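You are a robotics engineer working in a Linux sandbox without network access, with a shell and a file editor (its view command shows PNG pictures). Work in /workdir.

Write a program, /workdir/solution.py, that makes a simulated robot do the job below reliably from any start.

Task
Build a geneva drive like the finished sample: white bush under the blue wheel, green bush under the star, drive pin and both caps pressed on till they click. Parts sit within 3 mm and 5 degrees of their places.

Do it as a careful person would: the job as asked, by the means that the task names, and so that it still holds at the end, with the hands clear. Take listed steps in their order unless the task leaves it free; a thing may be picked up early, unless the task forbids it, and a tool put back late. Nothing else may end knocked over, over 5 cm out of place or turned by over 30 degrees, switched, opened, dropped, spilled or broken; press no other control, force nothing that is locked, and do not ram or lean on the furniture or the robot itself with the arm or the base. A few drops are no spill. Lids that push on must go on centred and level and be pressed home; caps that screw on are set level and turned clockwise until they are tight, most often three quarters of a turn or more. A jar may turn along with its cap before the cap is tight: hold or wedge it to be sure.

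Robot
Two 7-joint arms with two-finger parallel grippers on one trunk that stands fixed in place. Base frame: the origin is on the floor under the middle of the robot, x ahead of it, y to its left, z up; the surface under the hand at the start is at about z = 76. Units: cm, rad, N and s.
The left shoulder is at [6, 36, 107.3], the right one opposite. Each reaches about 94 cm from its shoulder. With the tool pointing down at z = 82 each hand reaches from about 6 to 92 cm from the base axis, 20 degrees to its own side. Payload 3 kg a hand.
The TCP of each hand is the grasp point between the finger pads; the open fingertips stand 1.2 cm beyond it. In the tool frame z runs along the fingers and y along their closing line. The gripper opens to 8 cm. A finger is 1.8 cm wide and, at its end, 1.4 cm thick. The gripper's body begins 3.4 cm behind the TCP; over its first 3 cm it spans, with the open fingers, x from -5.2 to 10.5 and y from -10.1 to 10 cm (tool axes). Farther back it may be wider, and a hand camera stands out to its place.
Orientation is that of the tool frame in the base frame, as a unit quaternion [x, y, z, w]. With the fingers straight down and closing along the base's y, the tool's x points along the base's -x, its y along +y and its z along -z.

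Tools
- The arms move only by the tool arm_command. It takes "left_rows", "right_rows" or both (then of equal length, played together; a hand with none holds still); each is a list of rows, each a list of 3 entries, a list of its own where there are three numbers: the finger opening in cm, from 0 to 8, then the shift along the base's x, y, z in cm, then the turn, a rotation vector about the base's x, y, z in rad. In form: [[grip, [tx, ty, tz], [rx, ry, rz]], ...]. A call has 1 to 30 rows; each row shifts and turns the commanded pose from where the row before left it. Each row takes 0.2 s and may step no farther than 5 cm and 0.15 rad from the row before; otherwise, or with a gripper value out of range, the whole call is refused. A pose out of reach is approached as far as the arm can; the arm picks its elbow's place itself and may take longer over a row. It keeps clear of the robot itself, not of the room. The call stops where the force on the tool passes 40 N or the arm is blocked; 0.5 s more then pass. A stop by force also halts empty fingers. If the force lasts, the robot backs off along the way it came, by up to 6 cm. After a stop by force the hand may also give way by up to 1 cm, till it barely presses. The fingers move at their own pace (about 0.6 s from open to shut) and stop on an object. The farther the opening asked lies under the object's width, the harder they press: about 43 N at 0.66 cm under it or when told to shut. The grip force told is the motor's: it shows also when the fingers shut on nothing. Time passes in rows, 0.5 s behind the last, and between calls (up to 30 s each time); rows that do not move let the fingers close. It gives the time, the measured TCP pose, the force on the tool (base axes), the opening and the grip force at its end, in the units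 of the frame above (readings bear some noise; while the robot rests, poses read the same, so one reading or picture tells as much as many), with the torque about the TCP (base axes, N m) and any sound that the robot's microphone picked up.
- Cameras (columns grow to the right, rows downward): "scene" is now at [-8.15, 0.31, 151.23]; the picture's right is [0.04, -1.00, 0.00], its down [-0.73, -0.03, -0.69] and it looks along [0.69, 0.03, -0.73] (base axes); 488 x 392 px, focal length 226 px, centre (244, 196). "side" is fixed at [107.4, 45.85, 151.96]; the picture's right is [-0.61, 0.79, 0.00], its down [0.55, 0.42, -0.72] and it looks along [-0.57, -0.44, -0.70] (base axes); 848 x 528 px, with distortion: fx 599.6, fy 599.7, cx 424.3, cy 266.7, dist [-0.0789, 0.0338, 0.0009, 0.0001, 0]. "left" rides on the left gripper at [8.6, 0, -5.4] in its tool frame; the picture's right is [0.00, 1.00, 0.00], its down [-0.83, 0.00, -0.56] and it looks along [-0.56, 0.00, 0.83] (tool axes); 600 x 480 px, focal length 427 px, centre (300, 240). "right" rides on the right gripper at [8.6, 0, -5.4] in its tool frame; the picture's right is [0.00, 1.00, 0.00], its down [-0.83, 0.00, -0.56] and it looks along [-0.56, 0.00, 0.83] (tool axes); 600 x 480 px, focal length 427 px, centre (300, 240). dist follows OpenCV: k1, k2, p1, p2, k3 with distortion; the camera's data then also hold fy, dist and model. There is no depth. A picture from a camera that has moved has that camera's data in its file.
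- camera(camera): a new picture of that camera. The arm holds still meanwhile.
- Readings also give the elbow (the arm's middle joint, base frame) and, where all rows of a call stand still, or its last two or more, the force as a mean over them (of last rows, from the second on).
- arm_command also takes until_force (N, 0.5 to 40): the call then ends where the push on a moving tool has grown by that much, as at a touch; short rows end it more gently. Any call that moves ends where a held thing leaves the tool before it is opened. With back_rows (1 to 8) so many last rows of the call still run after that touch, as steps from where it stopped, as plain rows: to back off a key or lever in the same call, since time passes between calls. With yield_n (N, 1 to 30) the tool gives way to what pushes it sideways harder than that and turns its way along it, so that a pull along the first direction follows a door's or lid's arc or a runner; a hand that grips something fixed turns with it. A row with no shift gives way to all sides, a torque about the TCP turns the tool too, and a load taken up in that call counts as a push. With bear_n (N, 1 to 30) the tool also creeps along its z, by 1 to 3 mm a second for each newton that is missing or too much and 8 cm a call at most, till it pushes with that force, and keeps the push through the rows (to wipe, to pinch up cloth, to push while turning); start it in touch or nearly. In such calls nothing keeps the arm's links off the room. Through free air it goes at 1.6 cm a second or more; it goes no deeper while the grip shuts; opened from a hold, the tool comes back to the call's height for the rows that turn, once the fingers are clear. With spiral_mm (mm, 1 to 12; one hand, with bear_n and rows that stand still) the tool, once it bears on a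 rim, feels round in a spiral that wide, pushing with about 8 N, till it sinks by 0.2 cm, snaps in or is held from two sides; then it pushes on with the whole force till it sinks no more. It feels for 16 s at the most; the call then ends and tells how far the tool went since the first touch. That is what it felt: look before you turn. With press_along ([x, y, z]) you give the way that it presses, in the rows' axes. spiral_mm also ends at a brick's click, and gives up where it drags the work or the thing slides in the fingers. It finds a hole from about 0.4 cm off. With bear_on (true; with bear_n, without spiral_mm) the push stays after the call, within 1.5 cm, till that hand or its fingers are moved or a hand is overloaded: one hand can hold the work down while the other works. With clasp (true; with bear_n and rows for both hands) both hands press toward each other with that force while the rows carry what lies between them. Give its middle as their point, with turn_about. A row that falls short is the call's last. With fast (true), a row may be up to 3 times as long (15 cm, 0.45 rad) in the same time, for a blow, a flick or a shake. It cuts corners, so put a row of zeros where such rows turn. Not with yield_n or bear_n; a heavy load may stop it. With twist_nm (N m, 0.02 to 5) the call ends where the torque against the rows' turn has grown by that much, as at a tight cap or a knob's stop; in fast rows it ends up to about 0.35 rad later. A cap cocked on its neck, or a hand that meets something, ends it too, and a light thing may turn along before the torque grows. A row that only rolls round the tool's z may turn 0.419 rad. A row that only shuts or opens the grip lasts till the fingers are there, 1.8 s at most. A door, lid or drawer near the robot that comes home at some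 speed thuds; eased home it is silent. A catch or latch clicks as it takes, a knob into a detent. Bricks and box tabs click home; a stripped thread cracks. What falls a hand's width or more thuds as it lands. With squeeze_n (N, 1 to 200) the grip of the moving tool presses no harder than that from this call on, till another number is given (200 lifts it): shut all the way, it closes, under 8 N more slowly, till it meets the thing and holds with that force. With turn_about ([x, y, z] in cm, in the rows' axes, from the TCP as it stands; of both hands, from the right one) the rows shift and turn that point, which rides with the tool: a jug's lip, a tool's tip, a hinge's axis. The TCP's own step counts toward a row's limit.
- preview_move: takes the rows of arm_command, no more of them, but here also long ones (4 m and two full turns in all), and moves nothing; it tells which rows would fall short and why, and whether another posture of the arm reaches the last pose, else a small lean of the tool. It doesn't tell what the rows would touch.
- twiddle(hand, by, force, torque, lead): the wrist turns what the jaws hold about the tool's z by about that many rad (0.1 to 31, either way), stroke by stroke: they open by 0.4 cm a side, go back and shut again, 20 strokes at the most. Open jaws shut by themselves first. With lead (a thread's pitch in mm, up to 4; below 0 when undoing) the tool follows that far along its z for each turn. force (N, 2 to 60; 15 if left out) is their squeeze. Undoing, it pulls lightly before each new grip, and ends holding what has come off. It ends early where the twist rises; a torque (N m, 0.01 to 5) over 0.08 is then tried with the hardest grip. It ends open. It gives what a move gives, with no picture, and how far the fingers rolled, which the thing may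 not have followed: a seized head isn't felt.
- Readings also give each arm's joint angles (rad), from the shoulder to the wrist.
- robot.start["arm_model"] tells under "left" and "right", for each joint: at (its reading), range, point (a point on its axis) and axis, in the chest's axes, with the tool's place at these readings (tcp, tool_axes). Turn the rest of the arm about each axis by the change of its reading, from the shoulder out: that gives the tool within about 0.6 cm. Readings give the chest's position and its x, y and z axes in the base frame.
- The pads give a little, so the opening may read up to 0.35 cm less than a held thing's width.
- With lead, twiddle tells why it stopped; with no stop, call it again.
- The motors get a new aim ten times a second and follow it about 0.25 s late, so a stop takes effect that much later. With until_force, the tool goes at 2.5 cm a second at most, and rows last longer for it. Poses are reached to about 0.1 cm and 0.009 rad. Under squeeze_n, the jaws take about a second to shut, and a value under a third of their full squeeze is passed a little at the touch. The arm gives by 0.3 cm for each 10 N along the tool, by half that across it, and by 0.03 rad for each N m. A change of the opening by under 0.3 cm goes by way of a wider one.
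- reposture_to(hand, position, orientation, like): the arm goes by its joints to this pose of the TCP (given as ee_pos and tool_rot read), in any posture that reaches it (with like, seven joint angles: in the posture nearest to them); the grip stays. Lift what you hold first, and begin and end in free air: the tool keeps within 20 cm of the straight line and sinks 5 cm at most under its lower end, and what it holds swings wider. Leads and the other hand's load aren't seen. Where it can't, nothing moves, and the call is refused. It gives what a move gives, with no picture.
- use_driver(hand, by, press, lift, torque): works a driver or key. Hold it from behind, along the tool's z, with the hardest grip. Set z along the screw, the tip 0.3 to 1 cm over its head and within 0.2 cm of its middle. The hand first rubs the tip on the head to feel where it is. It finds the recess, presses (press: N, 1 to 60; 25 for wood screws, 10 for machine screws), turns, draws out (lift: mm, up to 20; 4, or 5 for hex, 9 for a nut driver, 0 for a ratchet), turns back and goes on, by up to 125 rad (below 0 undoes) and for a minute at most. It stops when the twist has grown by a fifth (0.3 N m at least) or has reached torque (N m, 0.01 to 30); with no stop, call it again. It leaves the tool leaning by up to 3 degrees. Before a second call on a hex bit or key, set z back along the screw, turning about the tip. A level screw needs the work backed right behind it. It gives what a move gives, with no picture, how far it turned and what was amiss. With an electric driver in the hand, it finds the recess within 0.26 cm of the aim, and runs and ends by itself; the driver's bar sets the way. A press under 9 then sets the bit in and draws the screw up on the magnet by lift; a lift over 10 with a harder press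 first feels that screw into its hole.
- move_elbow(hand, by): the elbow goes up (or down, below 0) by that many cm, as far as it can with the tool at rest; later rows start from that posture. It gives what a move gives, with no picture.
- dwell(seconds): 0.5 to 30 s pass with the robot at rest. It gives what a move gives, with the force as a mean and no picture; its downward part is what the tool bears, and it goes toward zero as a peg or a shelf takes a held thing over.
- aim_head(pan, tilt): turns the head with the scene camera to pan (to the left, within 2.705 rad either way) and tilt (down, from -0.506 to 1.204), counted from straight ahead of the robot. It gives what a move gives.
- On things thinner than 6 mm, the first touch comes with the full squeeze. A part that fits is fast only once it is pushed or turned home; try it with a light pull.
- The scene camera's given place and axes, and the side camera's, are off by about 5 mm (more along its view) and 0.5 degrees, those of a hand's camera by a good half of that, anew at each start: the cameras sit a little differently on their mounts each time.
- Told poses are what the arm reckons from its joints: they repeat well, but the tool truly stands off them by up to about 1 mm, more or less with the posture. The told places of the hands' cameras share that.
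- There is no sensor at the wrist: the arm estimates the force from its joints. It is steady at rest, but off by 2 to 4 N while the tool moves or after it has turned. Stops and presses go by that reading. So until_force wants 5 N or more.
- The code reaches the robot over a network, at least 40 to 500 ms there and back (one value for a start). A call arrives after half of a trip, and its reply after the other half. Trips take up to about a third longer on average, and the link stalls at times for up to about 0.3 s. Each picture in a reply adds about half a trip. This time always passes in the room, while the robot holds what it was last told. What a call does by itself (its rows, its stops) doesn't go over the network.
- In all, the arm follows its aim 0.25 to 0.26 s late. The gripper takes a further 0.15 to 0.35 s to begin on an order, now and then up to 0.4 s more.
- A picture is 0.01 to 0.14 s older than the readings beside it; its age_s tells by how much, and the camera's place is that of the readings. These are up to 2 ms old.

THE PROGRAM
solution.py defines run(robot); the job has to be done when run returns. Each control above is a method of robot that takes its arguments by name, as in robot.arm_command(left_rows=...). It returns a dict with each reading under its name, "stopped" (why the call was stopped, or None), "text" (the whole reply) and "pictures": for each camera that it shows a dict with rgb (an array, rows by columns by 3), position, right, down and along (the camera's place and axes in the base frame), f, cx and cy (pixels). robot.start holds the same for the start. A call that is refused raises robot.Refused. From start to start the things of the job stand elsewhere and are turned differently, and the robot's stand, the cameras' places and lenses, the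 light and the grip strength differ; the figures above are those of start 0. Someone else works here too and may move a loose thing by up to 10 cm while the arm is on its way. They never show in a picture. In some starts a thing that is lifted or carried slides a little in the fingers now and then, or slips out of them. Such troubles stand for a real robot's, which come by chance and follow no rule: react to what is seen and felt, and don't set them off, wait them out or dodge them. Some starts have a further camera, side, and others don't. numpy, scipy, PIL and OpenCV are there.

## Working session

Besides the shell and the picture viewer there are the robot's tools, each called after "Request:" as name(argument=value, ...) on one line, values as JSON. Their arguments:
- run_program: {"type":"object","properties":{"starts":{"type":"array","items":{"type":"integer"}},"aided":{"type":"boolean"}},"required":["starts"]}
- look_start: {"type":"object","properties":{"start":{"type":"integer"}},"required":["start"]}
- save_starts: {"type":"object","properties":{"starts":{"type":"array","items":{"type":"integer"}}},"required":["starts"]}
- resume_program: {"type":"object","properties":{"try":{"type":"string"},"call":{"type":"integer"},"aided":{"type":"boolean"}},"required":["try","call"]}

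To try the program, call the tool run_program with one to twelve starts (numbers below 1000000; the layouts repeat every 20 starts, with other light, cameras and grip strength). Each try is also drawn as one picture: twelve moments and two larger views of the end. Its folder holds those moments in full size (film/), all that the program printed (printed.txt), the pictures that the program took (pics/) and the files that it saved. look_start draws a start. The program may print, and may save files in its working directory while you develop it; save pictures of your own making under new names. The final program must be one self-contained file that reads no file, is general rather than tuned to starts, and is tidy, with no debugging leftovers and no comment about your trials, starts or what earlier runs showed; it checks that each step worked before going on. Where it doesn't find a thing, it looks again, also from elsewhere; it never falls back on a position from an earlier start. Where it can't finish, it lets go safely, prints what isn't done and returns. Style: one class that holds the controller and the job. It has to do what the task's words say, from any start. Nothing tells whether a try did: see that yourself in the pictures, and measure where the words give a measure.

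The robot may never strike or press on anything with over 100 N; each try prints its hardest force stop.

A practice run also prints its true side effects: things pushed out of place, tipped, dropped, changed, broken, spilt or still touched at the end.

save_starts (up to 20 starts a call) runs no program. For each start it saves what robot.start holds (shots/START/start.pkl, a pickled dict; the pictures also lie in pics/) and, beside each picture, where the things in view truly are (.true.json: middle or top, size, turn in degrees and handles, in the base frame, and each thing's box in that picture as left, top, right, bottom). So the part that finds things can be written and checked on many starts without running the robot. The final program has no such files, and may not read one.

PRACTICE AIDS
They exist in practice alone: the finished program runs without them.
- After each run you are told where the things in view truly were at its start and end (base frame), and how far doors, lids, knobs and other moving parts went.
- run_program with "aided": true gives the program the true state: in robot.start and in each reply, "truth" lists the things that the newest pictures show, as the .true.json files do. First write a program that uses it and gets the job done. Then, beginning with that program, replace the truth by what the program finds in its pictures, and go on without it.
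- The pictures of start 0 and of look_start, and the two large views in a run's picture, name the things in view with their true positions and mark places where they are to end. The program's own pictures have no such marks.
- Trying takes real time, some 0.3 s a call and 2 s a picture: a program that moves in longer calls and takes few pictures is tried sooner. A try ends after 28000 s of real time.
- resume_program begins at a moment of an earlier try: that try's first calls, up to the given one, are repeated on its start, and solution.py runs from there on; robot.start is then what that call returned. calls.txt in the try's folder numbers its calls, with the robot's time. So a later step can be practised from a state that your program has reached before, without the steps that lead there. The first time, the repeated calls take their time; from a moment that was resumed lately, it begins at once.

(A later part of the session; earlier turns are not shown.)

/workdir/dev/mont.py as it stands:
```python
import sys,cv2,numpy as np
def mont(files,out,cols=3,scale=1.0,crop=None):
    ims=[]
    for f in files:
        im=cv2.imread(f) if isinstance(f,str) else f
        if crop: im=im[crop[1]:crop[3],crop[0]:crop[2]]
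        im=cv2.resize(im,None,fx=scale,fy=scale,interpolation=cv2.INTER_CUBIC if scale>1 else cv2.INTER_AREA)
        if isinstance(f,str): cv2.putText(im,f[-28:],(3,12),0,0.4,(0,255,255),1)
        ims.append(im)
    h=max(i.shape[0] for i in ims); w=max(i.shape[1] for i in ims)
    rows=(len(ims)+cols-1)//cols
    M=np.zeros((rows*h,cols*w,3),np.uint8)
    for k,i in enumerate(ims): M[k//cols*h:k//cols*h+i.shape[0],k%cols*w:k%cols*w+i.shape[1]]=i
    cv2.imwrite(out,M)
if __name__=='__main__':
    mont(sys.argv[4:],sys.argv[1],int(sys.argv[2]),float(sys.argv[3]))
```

View /workdir/dev/m.png

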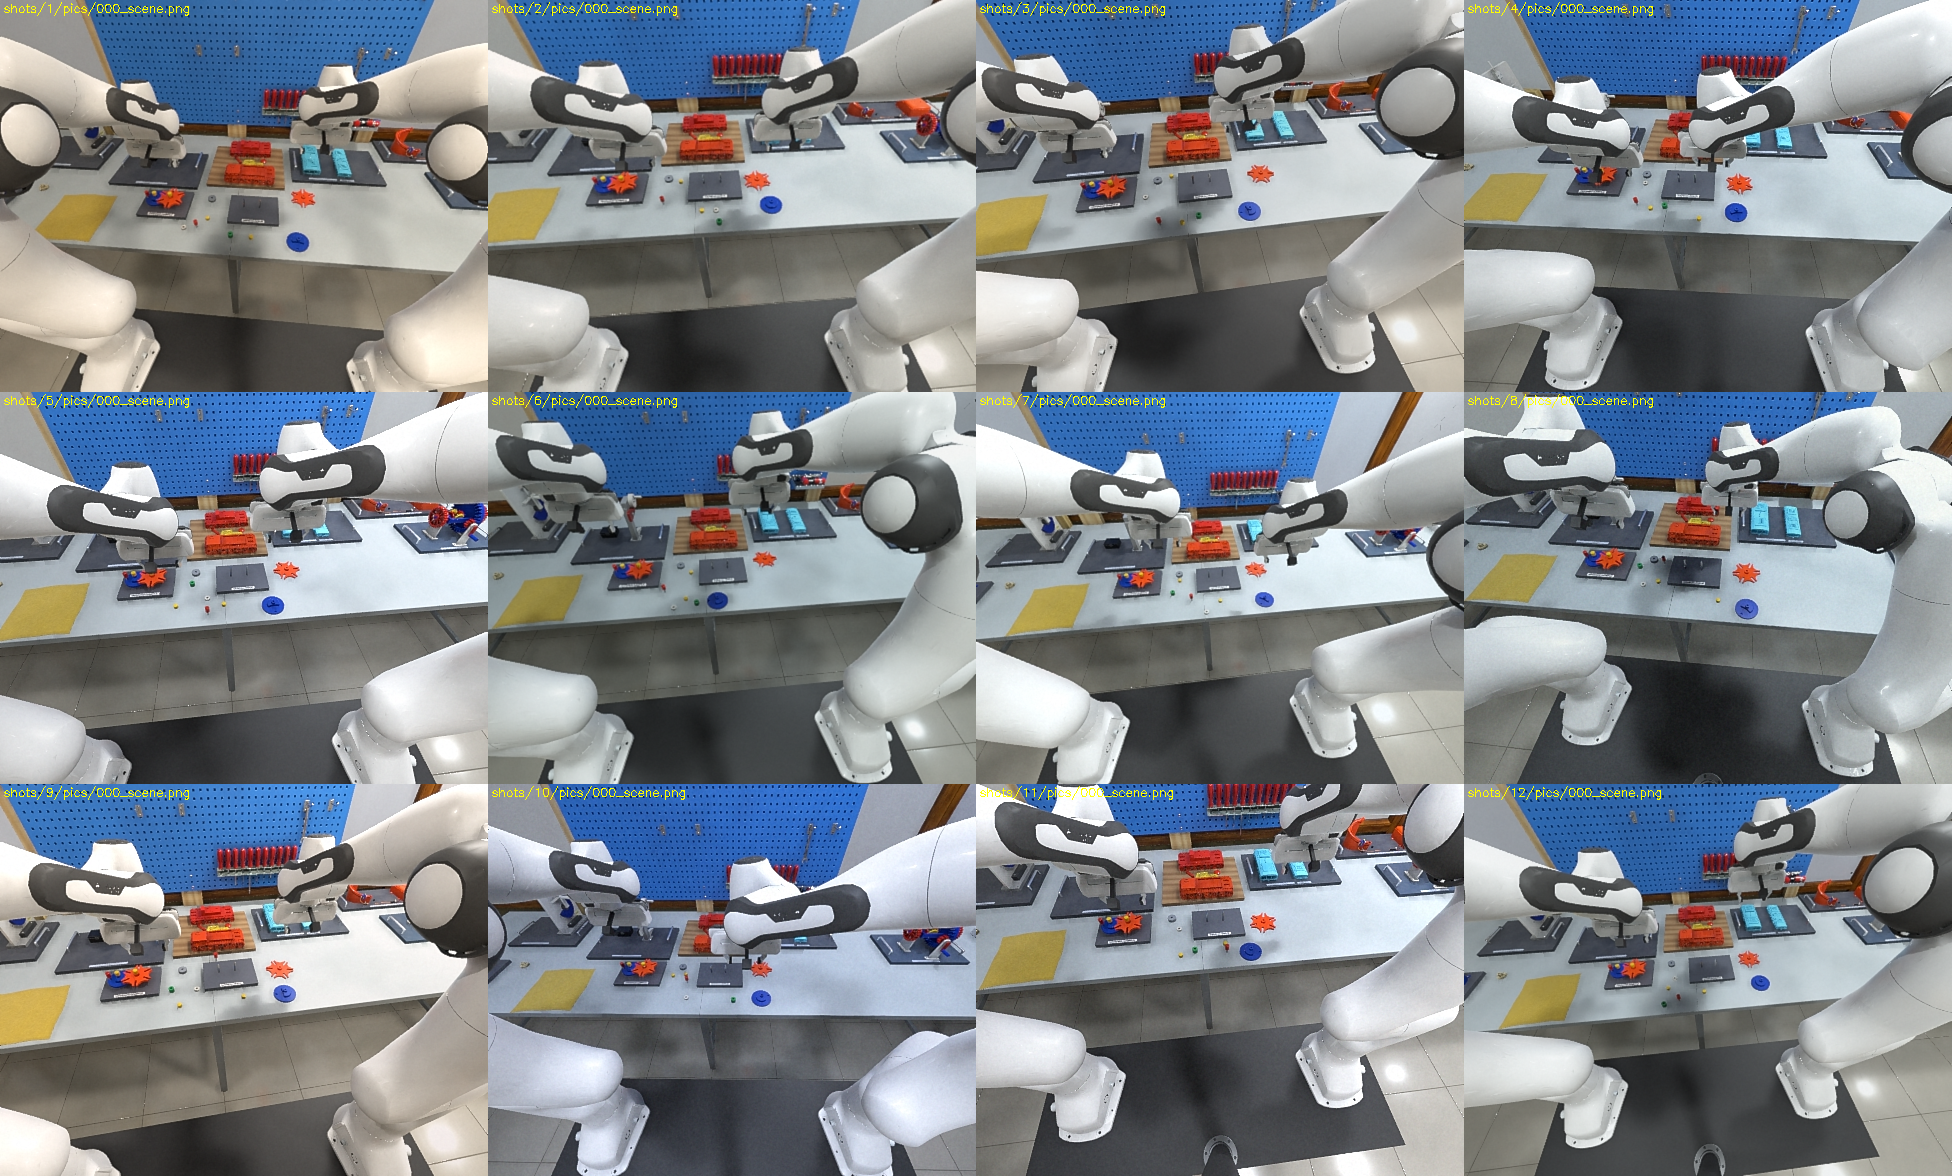

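```bash
cd /workdir; cat > dev/base.py <<'E'
import numpy as np, cv2, pickle, os
from scipy.spatial.transform import Rotation as Rot
DOWN = Rot.from_quat([0,1,0,0])
def down(yaw=0.0, pitch=0.0):
    return Rot.from_euler('z', yaw) * Rot.from_euler('y', pitch) * DOWN
class B:
    def __init__(s, robot):
        s.r = robot; s.last = robot.start; s.grip={'left':8.,'right':8.}
        s.cmd={h:(np.array(s.last[h+'_ee_pos'],float),Rot.from_quat(s.last[h+'_tool_rot'])) for h in ('left','right')}
        s.n=0
    def pose(s,h): return np.array(s.last[h+'_ee_pos'],float),Rot.from_quat(s.last[h+'_tool_rot'])
    def move(s,h,p=None,R=None,grip=None,step=4.0,hold=0,**kw):
        p0,R0=s.pose(h)
        p=p0 if p is None else np.array(p,float); R=R0 if R is None else R
        if grip is not None: s.grip[h]=grip
        d=p-p0; w=(R*R0.inv()).as_rotvec()
        n=int(max(1,np.ceil(np.linalg.norm(d)/step),np.ceil(np.linalg.norm(w)/0.14)))
        rows=[[s.grip[h],(d/n).tolist(),(w/n).tolist()]]*n+[[s.grip[h],[0,0,0],[0,0,0]]]*hold
        for i in range(0,len(rows),30):
            s.last=s.r.arm_command(**{h+'_rows':rows[i:i+30]},**kw)
            if s.last['stopped']: print('STOP',s.last['stopped']); break
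        return s.last
    def shot(s,h,name=''):
        r=s.r.camera(camera=h); p=r['pictures'][h]
        s.n+=1
        d=dict(p); d['tcp']=s.last[h+'_ee_pos'] if h in('left','right') else None; d['rot']=s.last.get(h+'_tool_rot'); d['truth']=r.get('truth'); d['hand']=h
        pickle.dump(d,open(f'shot_{s.n:03d}_{name}.pkl','wb'))
        return r
    def view(s,h,target,dist,yaw=0,pitch=0,name=''):
        R=down(yaw,pitch)
        cam=np.array(target,float)-dist*R.apply([-0.5623,0,0.827])
        p=cam-R.apply([8.6,0,-5.4])
        s.move(h,p,R); print(name,p.round(2),s.pose(h)[0],s.last[h+'_joint angles'])
        return s.shot(h,name)
E
cat dev/base.py > solution.py; cat >> solution.py <<'E'
def run(robot):
    b=B(robot)
    print(os.getcwd(), os.path.exists('/workdir/dev/base.py'), dir(robot))
    T=[70.5,52,81]
    r=b.view('left',T,24,0,0.3,'sample'); print(r['text'], r.keys()); print(b.last['text'], b.last.keys(), list(b.last['pictures']))
    b.view('left',T,20,0,0.597,'sample_top')
    b.view('left',[70.5,55,81],14,0,0.597,'sample_top2')
    b.view('left',T,18,0,0,'sample')
    b.view('left',T,24,0,-0.5,'sample_low')
    b.view('left',T,20,0.9,0,'sample')
    b.view('left',T,20,-0.9,0,'sample')
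    b.view('left',T,22,-1.4,-0.3,'sample')
    b.view('left',[64,34,78],22,0,0,'pin')
    b.view('left',[64,34,78],16,0,0,'pin')
    b.view('left',[76,32,77],16,0,0.3,'rest')
    b.view('left',[70,12,80],22,0,0.597,'board')
    b.view('left',[70,12,80],16,0,0,'board')
    b.view('left',[55,15,77],14,0,0.3,'bush')
    b.move('left',[48,35,105],down())
    b.view('right',[56.4,-10.9,77],14,0,0.597,'wheel')
    b.view('right',[56.4,-10.9,77],14,0,0,'wheel')
    b.view('right',[56.4,-10.9,77],14,1.2,0,'wheel')
    b.view('right',[56.4,-10.9,77],14,-1.2,0,'wheel')
    b.view('right',[74.5,-9.7,77],15,0,0,'star')
    b.view('right',[74.5,-9.7,77],15,0,0.597,'star')
    b.move('right',[58,-15,105],down())
E
```

```text
(no output)
```

Request:
run_program(starts=[0], aided=true)

```text
start 0: the program ran to its end; ended at 46 s after 42 calls; force stops 0; side effects: none; picture: runs/002_start0/film.png
truly, at the start (base frame, cm): short bush middle [55.0, 12.2, 76.5], turned 91.0 degrees; long bush middle [55.0, 17.6, 77.0], turned -112.0 degrees; drive wheel middle [56.4, -10.9, 77.5], turned -16.0 degrees; star wheel middle [74.5, -9.7, 77.0], turned -72.0 degrees; drive pin middle [63.2, 34.9, 78.2], turned 129.0 degrees; shaft cap middle [48.3, 7.6, 76.7], turned -61.0 degrees; shaft cap middle [66.8, 33.1, 76.7], turned -2.0 degrees; geneva drive board middle [70.0, 12.0, 79.5], turned -90.0 degrees; pin rest middle [76.0, 32.0, 76.7], turned -90.0 degrees; finished geneva sample middle [70.5, 52.0, 79.8], turned -90.0 degrees
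truly, at the end (base frame, cm): short bush middle [55.0, 12.2, 76.5], turned 91.0 degrees; long bush middle [55.0, 17.6, 77.0], turned -112.0 degrees; drive wheel middle [56.4, -10.9, 77.5], turned -16.0 degrees; star wheel middle [74.5, -9.7, 77.0], turned -72.0 degrees; drive pin middle [63.2, 34.9, 78.2], turned 129.0 degrees; shaft cap middle [48.3, 7.6, 76.7], turned -61.0 degrees; shaft cap middle [66.8, 33.1, 76.7], turned -2.0 degrees; finished geneva sample middle [70.5, 52.0, 79.8], turned -90.0 degrees; pin rest middle [76.0, 32.0, 76.7], turned -90.0 degrees; geneva drive board middle [70.0, 12.0, 79.5], turned -90.0 degrees
truly, parts that move: brake lever turns from 0 (shut) to -35 (open) degrees: 0 at the start, 0 to 0 on the way, 0 at the end
out the tool's z of: [3.665, -2.443]
chest position: [-0.01, 0.02, 107.29]
chest axes: [[1.0, 0.0, 0.0], [0.0, 1.0, 0.0], [0.0, 0.0, 1.0]]
head pan, tilt: [0.037, 0.812] dict_keys(['stopped', 'text', 't', 'left_ee_pos', 'left_tool_rot', 'left_ft_force', 'left_torque', 'left_gripper_width', 'left_gripper_force', 'left_joint angles', 'left_elbow', 'right_ee_pos', 'right_tool_rot', 'right_ft_force', 'right_torque', 'right_gripper_width', 'right_gripper_force', 'right_joint angles', 'right_elbow', "left joints allow a turn about the tool's z of", 'chest position', 'chest axes', 'head pan, tilt', 'truth', 'pictures']) []
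sample_top [74.57 52.   91.7 ] [73.29 52.   92.94] [-0.164, 1.192, -0.12, 0.494, -0.003, 1.963, -0.239]
sample_top2 [74.57 55.   85.7 ] [73.29 52.1  92.42] [-0.166, 1.199, -0.117, 0.494, -0.007, 1.958, -0.239]
sample [68.98 52.   90.49] [68.9  51.96 90.58] [-0.161, 0.496, -0.096, 1.822, 0.058, 0.826, -0.283]
sample_low [59.28 52.   91.33] [59.31 52.   91.37] [-0.583, 0.209, 0.38, 2.428, 0.822, 0.045, -1.047]
sample [68.86 49.93 92.14] [68.79 49.91 92.13] [0.047, 0.475, -0.293, 1.833, 0.178, 0.864, 0.579]
sample [68.86 54.07 92.14] [68.98 54.06 92.17] [-0.279, 0.489, 0.0, 1.782, 0.002, 0.874, -1.187]
sample [69.25 59.28 92.11] [69.18 59.21 92.17] [-0.543, 0.583, 0.148, 1.634, 0.25, 1.012, -1.958]
pin [60.23 34.   90.79] [60.25 34.11 90.67] [0.07, 0.225, -0.035, 2.244, 0.016, 0.672, 0.028]
pin [63.6  34.   85.83] [63.64 34.04 85.83] [0.063, 0.403, -0.03, 2.122, 0.028, 0.618, 0.014]
rest [77.94 32.   84.6 ] [77.93 32.03 84.71] [0.059, 1.052, -0.016, 0.955, 0.026, 1.436, 0.037]
board [74.07 12.   92.7 ] [76.14 23.07 88.1 ] [0.155, 1.271, 0.024, 0.466, 0.045, 1.833, 0.166]
board [69.6  12.   87.83] [69.56 11.97 87.95] [0.337, 0.621, 0.028, 1.682, -0.019, 0.836, 0.374]
bush [57.52 15.   82.69] [57.54 15.1  82.57] [0.281, 0.531, 0.082, 1.962, 0.077, 0.935, 0.304]
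wheel [ 60.47 -10.9   81.7 ] [ 60.47 -10.96  81.68] [0.278, 0.834, 0.115, 1.457, 0.122, 1.415, 0.323]
wheel [ 57.13 -10.9   83.18] [ 57.13 -10.96  83.16] [0.414, 0.445, 0.04, 2.147, -0.028, 0.55, 0.475]
wheel [ 56.66 -10.22  83.18] [ 56.73 -10.13  83.18] [0.195, 0.459, 0.265, 2.147, -0.216, 0.557, -0.579]
wheel [ 56.66 -11.58  83.18] [ 56.71 -11.67  83.2 ] [0.637, 0.436, -0.182, 2.173, 0.143, 0.543, 1.553]
star [74.67 -9.7  84.  ] [74.76 -9.69 84.06] [0.333, 0.862, 0.044, 1.363, -0.044, 0.92, 0.382]
star [78.57 -9.7  82.7 ] [76.39 -9.61 83.37] [0.309, 1.311, 0.082, 0.52, 0.016, 1.566, 0.335]
```

```bash
cd /workdir; ls runs runs/002_start0 runs/002_start0/*/; head -c 5000 runs/002_start0/printed.txt; head -20 runs/002_start0/calls.txt | cut -c1-300
```

```text
runs:
002_start0

runs/002_start0:
calls.txt
film
film.png
pics
printed.txt
shot_001_sample.pkl
shot_002_sample_top.pkl
shot_003_sample_top2.pkl
shot_004_sample.pkl
shot_005_sample_low.pkl
shot_006_sample.pkl
shot_007_sample.pkl
shot_008_sample.pkl
shot_009_pin.pkl
shot_010_pin.pkl
shot_011_rest.pkl
shot_012_board.pkl
shot_013_board.pkl
shot_014_bush.pkl
shot_015_wheel.pkl
shot_016_wheel.pkl
shot_017_wheel.pkl
shot_018_wheel.pkl
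shot_019_star.pkl
shot_020_star.pkl
solution.py

runs/002_start0/film/:
00_0s.png
01_6s.png
02_6s.png
03_12s.png
04_20s.png
05_26s.png
06_26s.png
07_31s.png
08_40s.png
09_46s.png
10_46s.png
11_46s.png

runs/002_start0/pics/:
000_left.json
000_left.png
000_right.json
000_right.png
000_scene.json
000_scene.png
000_side.json
000_side.png
002_left.json
002_left.png
004_left.json
004_left.png
007_left.json
007_left.png
009_left.json
009_left.png
011_left.json
011_left.png
014_left.json
014_left.png
016_left.json
016_left.png
018_left.json
018_left.png
021_left.json
021_left.png
023_left.json
023_left.png
025_left.json
025_left.png
027_left.json
027_left.png
030_left.json
030_left.png
032_left.json
032_left.png
036_right.json
036_right.png
038_right.json
038_right.png
040_right.json
040_right.png
043_right.json
043_right.png
045_right.json
045_right.png
047_right.json
047_right.png
/workdir/runs/002_start0 True ['Refused', '__class__', '__delattr__', '__dict__', '__dir__', '__doc__', '__eq__', '__firstlineno__', '__format__', '__ge__', '__getattr__', '__getattribute__', '__getstate__', '__gt__', '__hash__', '__init__', '__init_subclass__', '__le__', '__lt__', '__module__', '__ne__', '__new__', '__reduce__', '__reduce_ex__', '__repr__', '__setattr__', '__sizeof__', '__static_attributes__', '__str__', '__subclasshook__', '__weakref__', '_answer', '_n', 'start']
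sample [70.09 52.   96.25] [70.01 52.03 96.39] [-0.143, 0.634, -0.112, 1.389, -0.007, 1.412, -0.241]
taken dict_keys(['stopped', 'text', 'taken', 'truth', 'pictures'])
t: 3.1
left_ee_pos: [70.01, 52.03, 96.39]
left_tool_rot: [0.0, 0.989, 0.001, -0.149]
left_ft_force: [-1.8, 2.0, 0.1]
left_torque: [-0.39, -0.21, 0.0]
left_gripper_width: 8.0
left_gripper_force: 0.1
left_joint angles: [-0.143, 0.634, -0.112, 1.389, -0.007, 1.412, -0.241]
left_elbow: [30.91, 40.51, 127.9]
right_ee_pos: [58.22, -14.14, 104.87]
right_tool_rot: [0.001, 1.0, 0.0, 0.0]
right_ft_force: [-1.1, 0.0, 1.9]
right_torque: [-0.03, -0.13, -0.09]
right_gripper_width: 8.0
right_gripper_force: 0.1
right_joint angles: [0.311, 0.075, 0.087, 2.033, -0.007, 1.031, 0.403]
right_elbow: [15.9, -32.12, 138.2]
left joints allow a turn about the tool's z of: [3.665, -2.443]
chest position: [-0.01, 0.02, 107.29]
chest axes: [[1.0, 0.0, 0.0], [0.0, 1.0, 0.0], [0.0, 0.0, 1.0]]
head pan, tilt: [0.037, 0.812] dict_keys(['stopped', 'text', 't', 'left_ee_pos', 'left_tool_rot', 'left_ft_force', 'left_torque', 'left_gripper_width', 'left_gripper_force', 'left_joint angles', 'left_elbow', 'right_ee_pos', 'right_tool_rot', 'right_ft_force', 'right_torque', 'right_gripper_width', 'right_gripper_force', 'right_joint angles', 'right_elbow', "left joints allow a turn about the tool's z of", 'chest position', 'chest axes', 'head pan, tilt', 'truth', 'pictures']) []
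sample_top [74.57 52.   91.7 ] [73.29 52.   92.94] [-0.164, 1.192, -0.12, 0.494, -0.003, 1.963, -0.239]
sample_top2 [74.57 55.   85.7 ] [73.29 52.1  92.42] [-0.166, 1.199, -0.117, 0.494, -0.007, 1.958, -0.239]
sample [68.98 52.   90.49] [68.9  51.96 90.58] [-0.161, 0.496, -0.096, 1.822, 0.058, 0.826, -0.283]
sample_low [59.28 52.   91.33] [59.31 52.   91.37] [-0.583, 0.209, 0.38, 2.428, 0.822, 0.045, -1.047]
sample [68.86 49.93 92.14] [68.79 49.91 92.13] [0.047, 0.475, -0.293, 1.833, 0.178, 0.864, 0.579]
sample [68.86 54.07 92.14] [68.98 54.06 92.17] [-0.279, 0.489, 0.0, 1.782, 0.002, 0.874, -1.187]
sample [69.25 59.28 92.11] [69.18 59.21 92.17] [-0.543, 0.583, 0.148, 1.634, 0.25, 1.012, -1.958]
pin [60.23 34.   90.79] [60.25 34.11 90.67] [0.07, 0.225, -0.035, 2.244, 0.016, 0.672, 0.028]
pin [63.6  34.   85.83] [63.64 34.04 85.83] [0.063, 0.403, -0.03, 2.122, 0.028, 0.618, 0.014]
rest [77.94 32.   84.6 ] [77.93 32.03 84.71] [0.059, 1.052, -0.016, 0.955, 0.026, 1.436, 0.037]
board [74.07 12.   92.7 ] [76.14 23.07 88.1 ] [0.155, 1.271, 0.024, 0.466, 0.045, 1.833, 0.166]
board [69.6  12.   87.83] [69.56 11.97 87.95] [0.337, 0.621, 0.028, 1.682, -0.019, 0.836, 0.374]
bush [57.52 15.   82.69] [57.54 15.1  82.57] [0.281, 0.531, 0.082, 1.962, 0.077, 0.935, 0.304]
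wheel [ 60.47 -10.9   81.7 ] [ 60.47 -10.96  81.68] [0.278, 0.834, 0.115, 1.457, 0.122, 1.415, 0.323]
wheel [ 57.13 -10.9   83.18] [ 57.13 -10.96  83.16] [0.414, 0.445, 0.04, 2.147, -0.028, 0.55, 0.475]
wheel [ 56.66 -10.22  83.18] [ 56.73 -10.13  83.18] [0.195, 0.459, 0.265, 2.147, -0.216, 0.557, -0.579]
wheel [ 56.66 -11.58  83.18] [ 56.71 -11.67  83.2 ] [0.637, 0.436, -0.182, 2.173, 0.143, 0.543, 1.553]
star [74.67 -9.7  84.  ] [74.76 -9.69 84.06] [0.333, 0.862, 0.044, 1.363, -0.044, 0.92, 0.382]
star [78.57 -9.7  82.7 ] [76.39 -9.61 83.37] [0.309, 1.311, 0.082, 0.52, 0.016, 1.566, 0.335]
1 3.1 s arm_command
2 3.2 s camera
3 4.6 s arm_command
4 4.6 s camera
5 6.2 s arm_command
6 6.2 s camera
7 8.0 s arm_command
8 8.0 s camera
9 9.5 s arm_command
10 9.5 s camera
11 11.7 s arm_command
12 11.8 s camera
13 15.0 s arm_command
14 15.1 s camera
15 16.7 s arm_command
16 16.7 s camera
17 19.5 s arm_command
18 19.6 s camera
19 20.6 s arm_command
20 20.6 s camera
```

```bash
cd /workdir; P=runs/002_start0/pics; python3 dev/mont.py dev/m.png 3 1 $P/{002,004,009,011,014,016}_left.png;  python3 dev/mont.py dev/m2.png 3 1 $P/{018,021,023,025,030,032}_left.png; python3 dev/mont.py dev/m3.png 3 1 $P/0{36,38,40,43,45,47}_right.png
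```

```text
(no output)
```

View /workdir/dev/m.png

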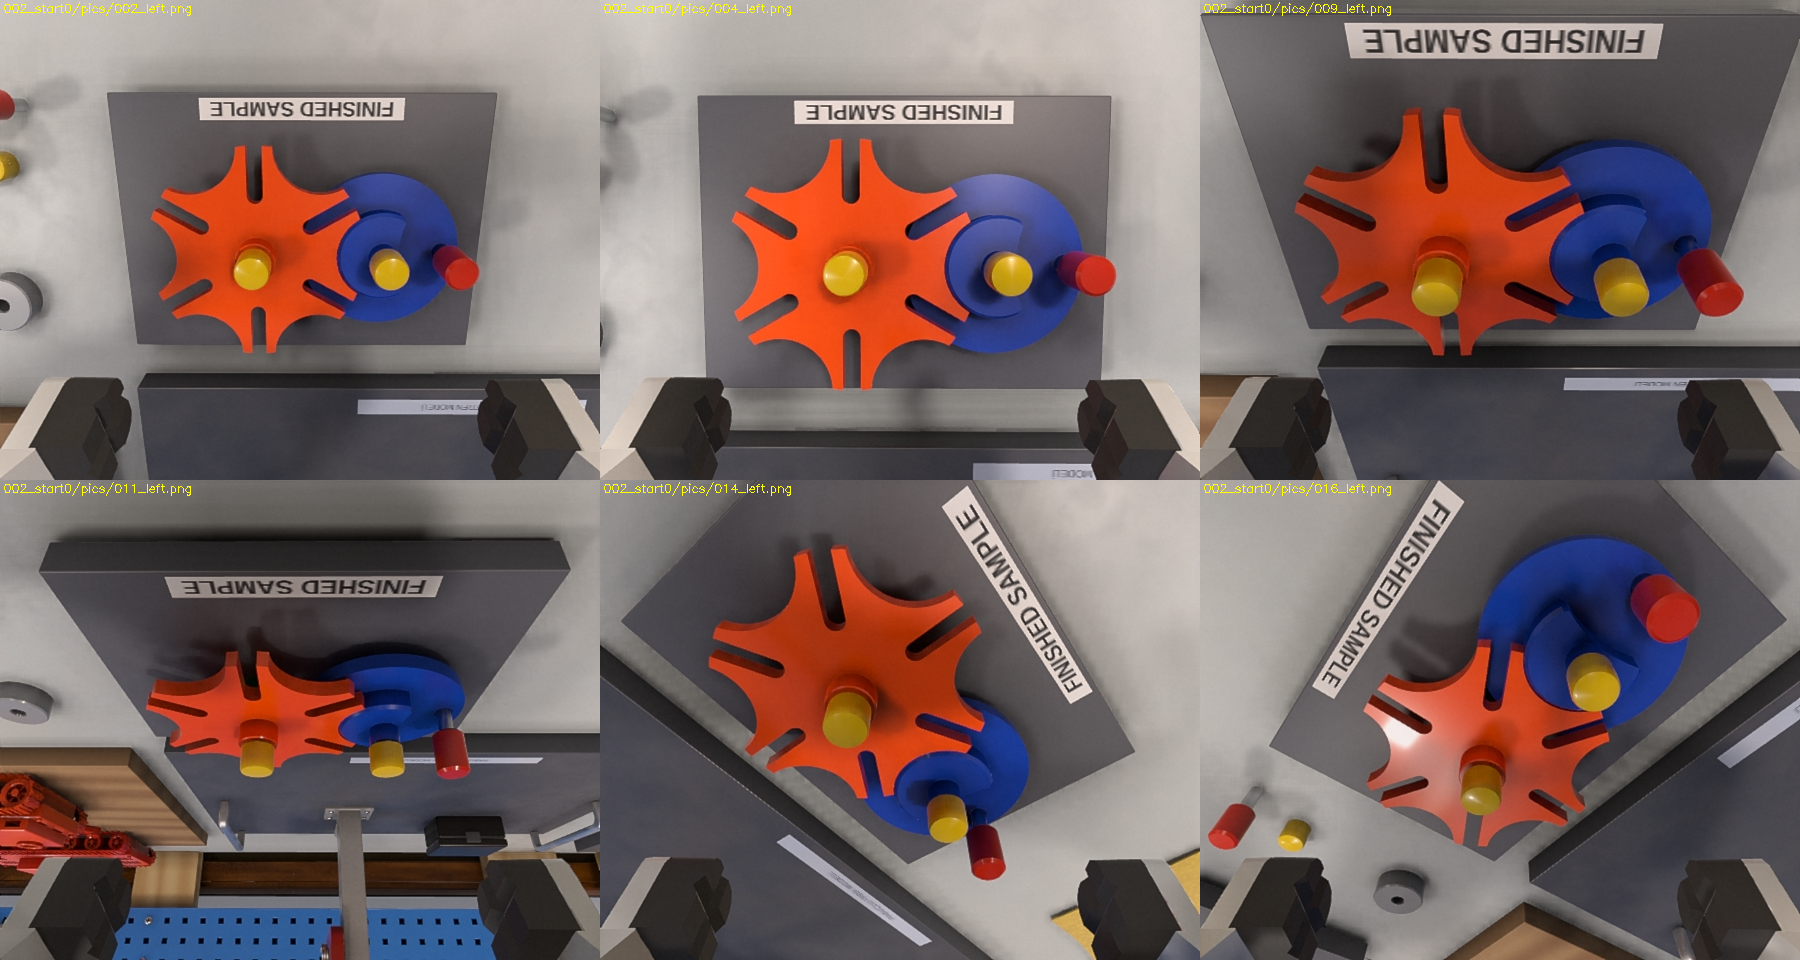

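View /workdir/dev/m2.png

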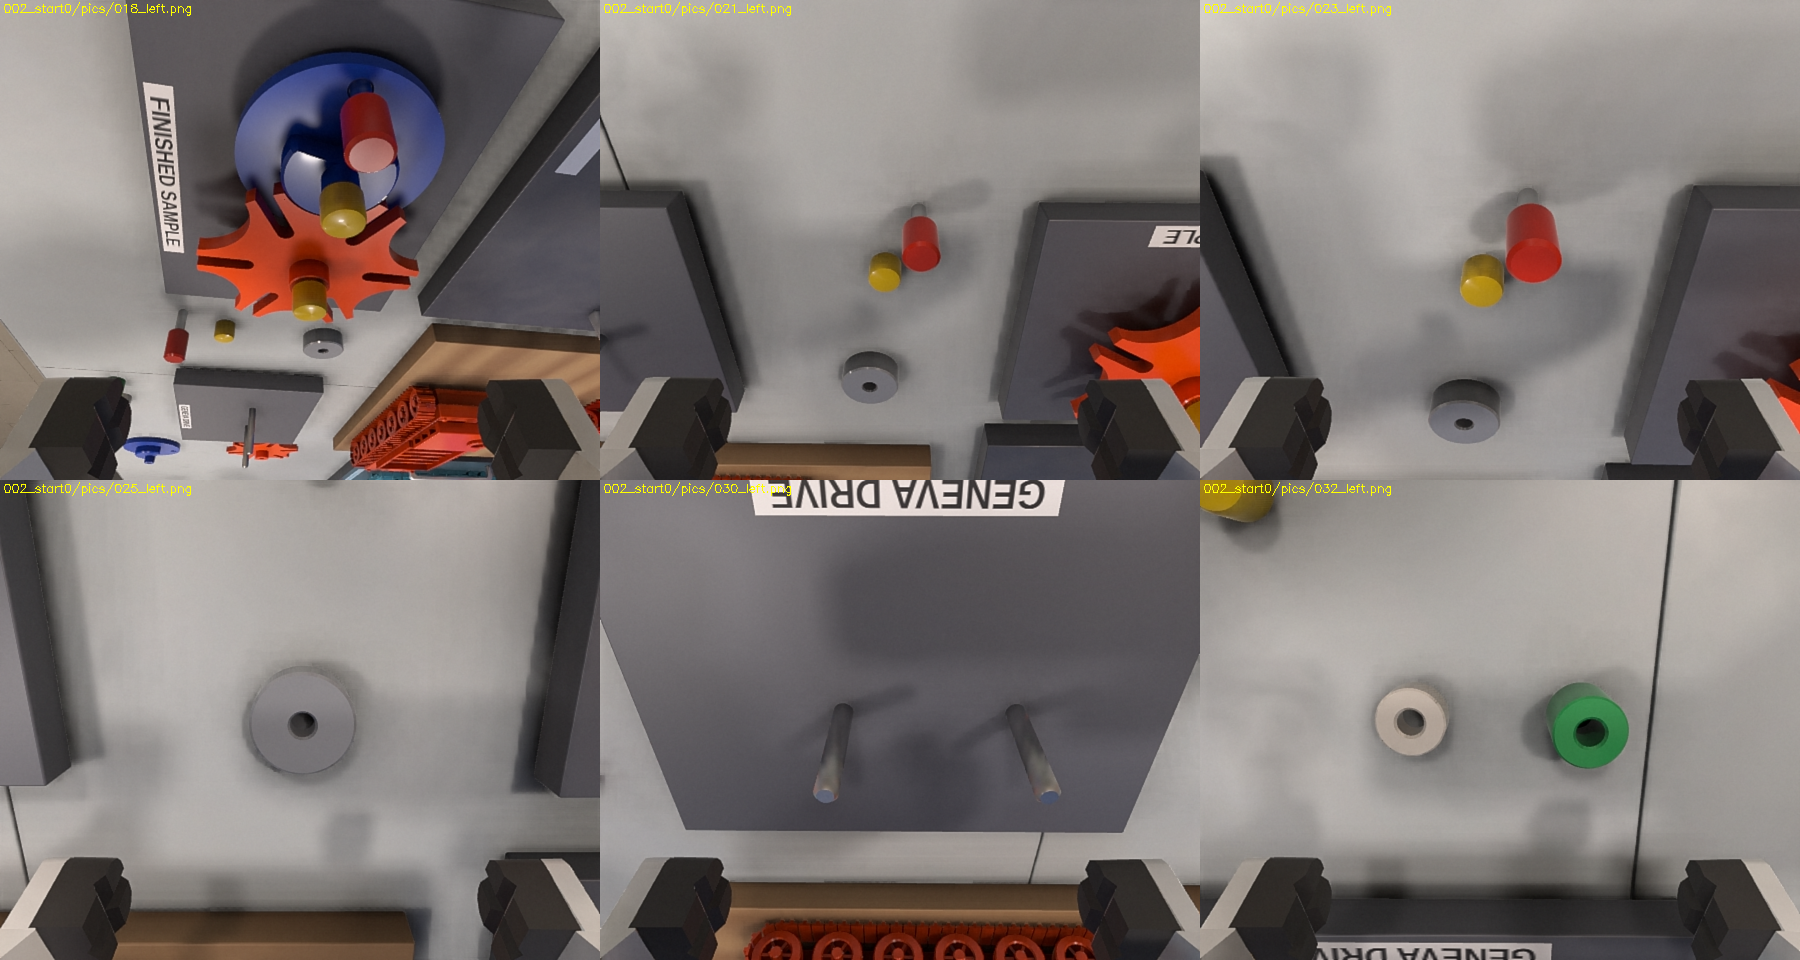

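View /workdir/dev/m3.png

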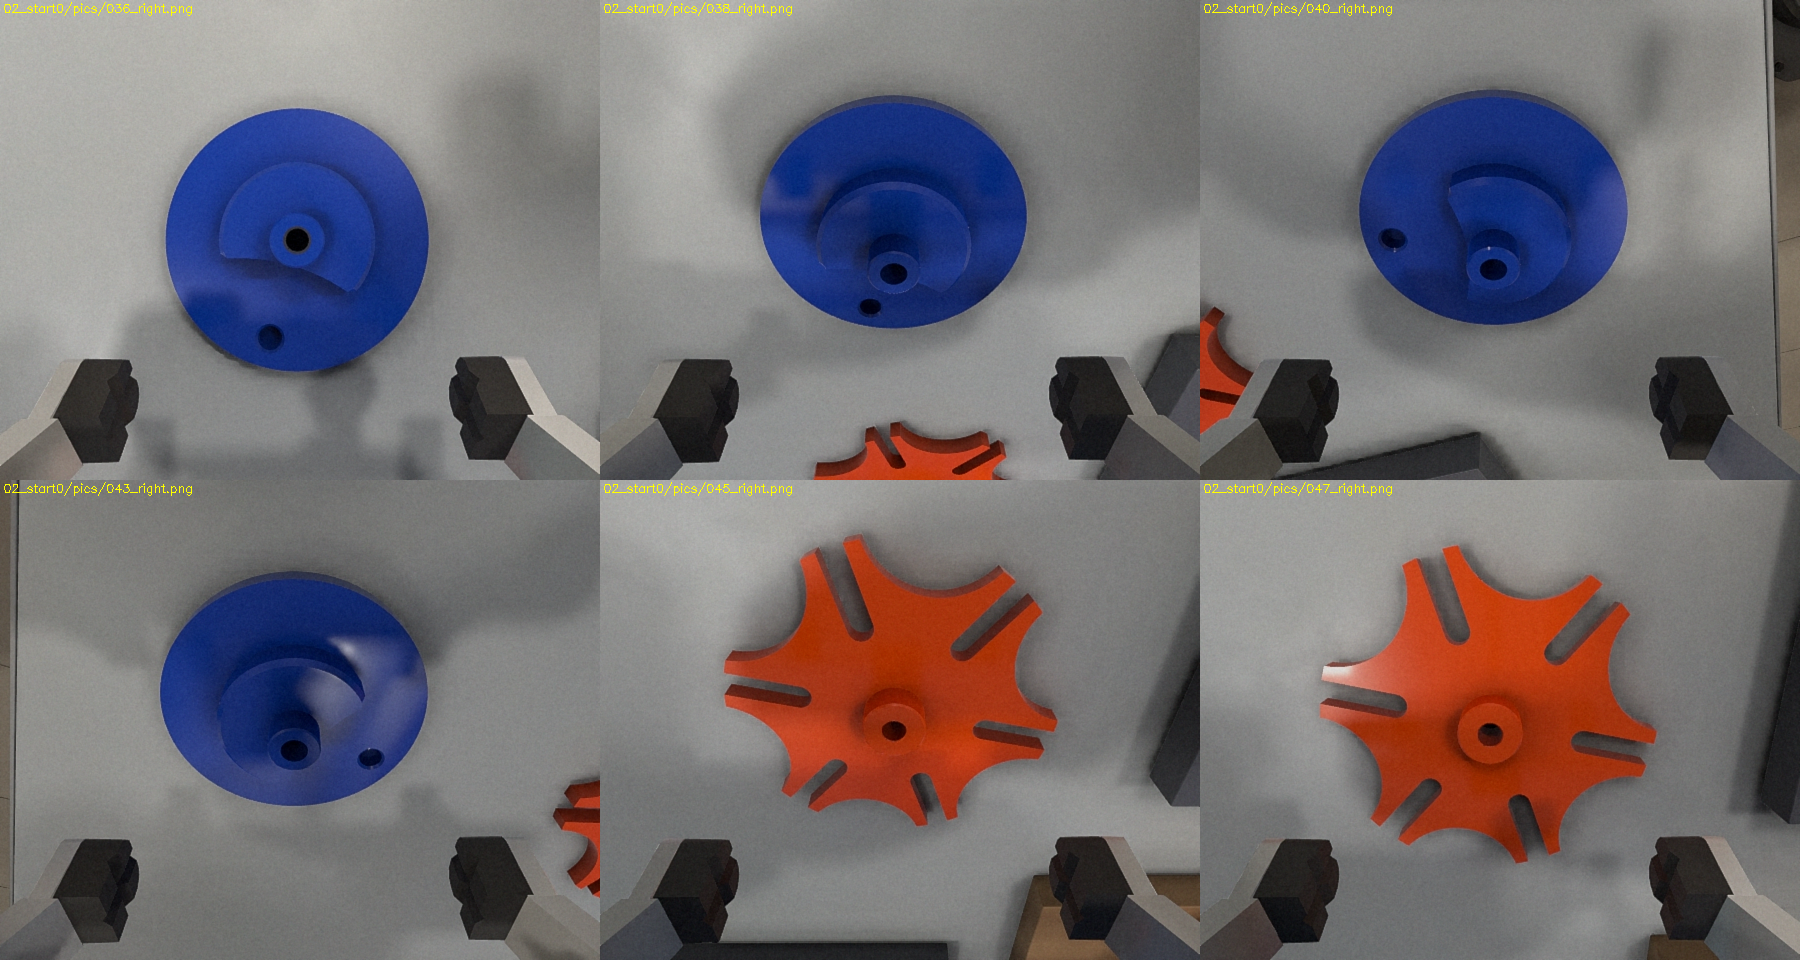

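```bash
cd /workdir; P=runs/002_start0/pics; python3 - <<'E'
import sys; sys.path.insert(0,'dev')
from mont import mont
import cv2
P='runs/002_start0/pics/'
def c(f,x,y,r=75,s=4):
    im=cv2.imread(P+f)[max(0,y-r):y+r,max(0,x-r):x+r]; return cv2.resize(im,None,fx=s,fy=s,interpolation=cv2.INTER_CUBIC)
mont([c('030_left.png',235,275),c('032_left.png',210,240),c('023_left.png',310,245),c('011_left.png',410,250),c('040_right.png',250,240),c('040_right.png',90,405)],'dev/m.png',3)
E
```

```text
(no output)
```

View /workdir/dev/m.png

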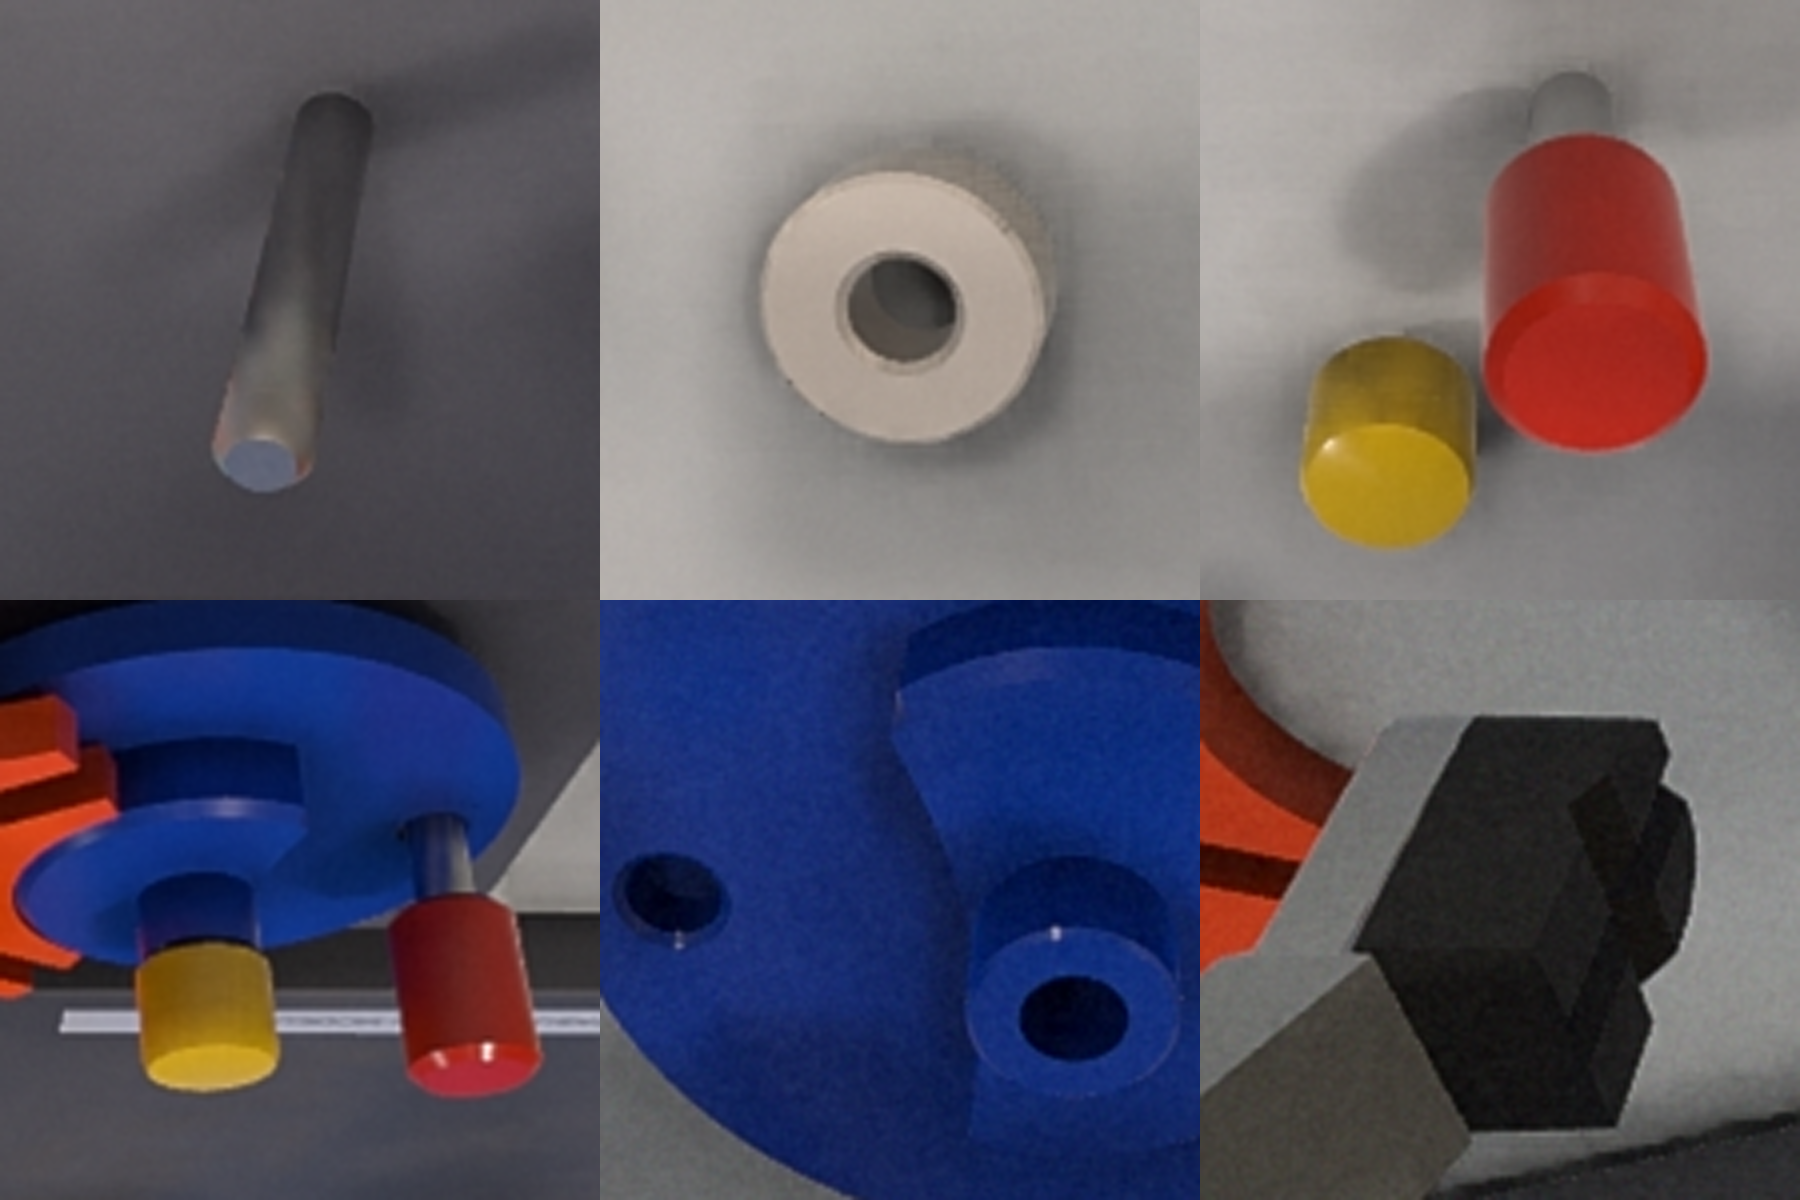

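```bash
cd /workdir; cat > dev/geo.py <<'E'
import numpy as np, cv2, json, glob, pickle
from scipy.spatial.transform import Rotation as Rot
from scipy.optimize import least_squares
from scipy.ndimage import map_coordinates
class V:
    def __init__(s,f):
        d=json.load(open(f.replace('.png','.json'))); s.name=f
        s.bgr=cv2.imread(f); s.im=cv2.GaussianBlur(s.bgr[...,::-1].astype(np.float32),(0,0),0.7)
        M=np.array([d['right'],d['down'],d['along']]).T
        s.R=Rot.from_matrix(M).as_matrix(); s.p=np.array(d['position']); s.f=d['f']; s.c=np.array([d['cx'],d['cy']])
    def pose(s,k): return s.R@Rot.from_rotvec(k[:3]).as_matrix(), s.p+s.R@k[3:6]
    def proj(s,P,k):
        R,p=s.pose(k); q=(np.asarray(P)-p)@R
        return q[...,:2]/q[...,2:]*s.f*(1+k[6])+s.c
    def back(s,uv,z,k):
        R,p=s.pose(k); uv=np.atleast_2d(uv).astype(float)
        d=np.c_[(uv-s.c)/(s.f*(1+k[6])),np.ones(len(uv))]@R.T
        return p+d*((z-p[2])/d[:,2:])
    def edges(s,uv,n,reach,minc=3):
        t=np.arange(-reach,reach+.01,0.5)
        q=uv[:,None]+n[:,None]*t[None,:,None]
        pr=np.stack([map_coordinates(s.im[...,c],[q[...,1],q[...,0]],order=1,mode='nearest') for c in range(3)],-1)
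        g=np.linalg.norm(pr[:,2:]-pr[:,:-2],axis=-1); t=t[1:-1]
        i=np.clip(g.argmax(1),1,len(t)-2); r=np.arange(len(uv))
        a,b,c=g[r,i-1],g[r,i],g[r,i+1]
        o=t[i]+0.5*np.clip(0.5*(a-c)/(a-2*b+c-1e-9),-1,1)
        ok=(b>minc)&(uv[:,0]>4)&(uv[:,0]<595)&(uv[:,1]>4)&(uv[:,1]<475)&~((uv[:,1]>350)&((uv[:,0]<145)|(uv[:,0]>445)))
        return uv+n*o[:,None],ok
    def ortho(s,k,c,z,half,ppc):
        g=np.arange(-half*ppc,half*ppc+1)/ppc
        Y,X=np.meshgrid(g+c[1],g+c[0])
        uv=s.proj(np.stack([X,Y,X*0+z],-1),k).astype(np.float32)
        return cv2.remap(s.bgr,uv[...,0],uv[...,1],cv2.INTER_CUBIC)
def line(a,b,n=30):
    t=(np.arange(n)+.5)/n; a=np.array(a,float); b=np.array(b,float)
    return a+(b-a)*t[:,None], np.tile((b-a)/np.linalg.norm(b-a),(n,1))
def rect(x0,x1,y0,y1,z,n=30):
    c=[(x0,y0,z),(x1,y0,z),(x1,y1,z),(x0,y1,z)]
    L=[line(c[i],c[(i+1)%4],n) for i in range(4)]
    return np.vstack([l[0] for l in L]),np.vstack([l[1] for l in L])
def circ(x,y,z,r,n=60,a0=0,a1=2*np.pi):
    a=np.linspace(a0,a1,n,endpoint=False)
    return np.c_[x+r*np.cos(a),y+r*np.sin(a),a*0+z],np.c_[-np.sin(a),np.cos(a),a*0]
def cat(*L): return np.vstack([l[0] for l in L]),np.vstack([l[1] for l in L])
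def fit(views,model,x0,kf,reaches=(12,6,3,2,2),prior=None):
    x=np.array(x0,float)
    for reach in reaches:
        obs=[]
        for j,v in enumerate(views):
            P,T=model(x,j); k=kf(x); uv=v.proj(P,k); t=v.proj(P+T*.01,k)-uv; t/=np.linalg.norm(t,axis=1)[:,None]
            n=np.c_[t[:,1],-t[:,0]]; e,ok=v.edges(uv,n,reach); obs.append((e,n,ok))
        def res(x):
            return np.concatenate([((v.proj(model(x,j)[0],kf(x))-e)*n).sum(1)[ok] for j,(v,(e,n,ok)) in enumerate(zip(views,obs))]+([prior(x)] if prior else []))
        x=least_squares(res,x,loss='cauchy',f_scale=max(.3,reach/6),x_scale='jac').x
    per=[np.median(np.abs(((v.proj(model(x,j)[0],kf(x))-e)*n).sum(1)[ok])).round(2) for j,(v,(e,n,ok)) in enumerate(zip(views,obs))]
    return x,[float(p) for p in per]
E
cat > dev/g1.py <<'E'
from geo import *
np.set_printoptions(precision=4,suppress=True,linewidth=150)
P='../runs/002_start0/pics/'
vs=[V(P+f'{i:03d}_left.png') for i in (2,4,7,9,11,14,16,18)]
k0=np.zeros(7)
print(vs[0].back([[199,98],[405,98],[404,120],[200,120],[107,93],[497,93],[137,344]],78,k0))
def model(x,j):
    cx,cy,z,lx0,lx1,ly=x[7:13]
    return cat(rect(cx-8,cx+8,cy-11,cy+11,z),rect(cx+lx0,cx+lx1,cy-ly,cy+ly,z+x[13]))
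x,per=fit(vs,lambda x,j:rect(x[7]-8,x[7]+8,x[8]-11,x[8]+11,x[9]),[0]*7+[70.5,52,78],lambda x:x[:7],prior=lambda x:[x[6]*1e4])
print(x,per)
for pr in (1e4,0):
  x2,per=fit(vs,model,list(x)+[-7.7,-6.5,5.8,0.0],lambda x:x[:7],reaches=(5,3,2,2),prior=lambda x:[x[6]*pr]*100)
  print(x2,per)
  if pr: np.save('kl.npy',x2[:7])
E
cd dev; python3 g1.py
```

```text
[[62.7772 46.1001 78.    ]
 [62.7544 58.0648 78.    ]
 [63.9851 58.097  78.    ]
 [64.0075 46.0759 78.    ]
 [62.5127 40.7961 78.    ]
 [62.4694 63.374  78.    ]
 [78.9369 40.7221 78.    ]]
[ 0.0065 -0.0029 -0.0007 -0.0826  0.0268  0.6971  0.     70.5299 51.8978 78.0725] [0.22, 0.13, 0.25, 0.19, 0.35, 0.13, 0.18, 0.54]
[ 0.0051 -0.0033 -0.0003 -0.0661 -0.0245  0.7096  0.     70.5187 51.8996 78.0578 -7.7079 -6.4929  5.8113  0.0688] [0.14, 0.15, 0.15, 0.26, 0.63, 0.14, 0.13, 0.62]
[ 0.0051 -0.0033 -0.0003 -0.0675 -0.0256  0.6874  0.0012 70.5186 51.8996 78.0542 -7.7089 -6.4935  5.8123  0.0685] [0.12, 0.16, 0.15, 0.26, 0.61, 0.15, 0.14, 0.66]
```

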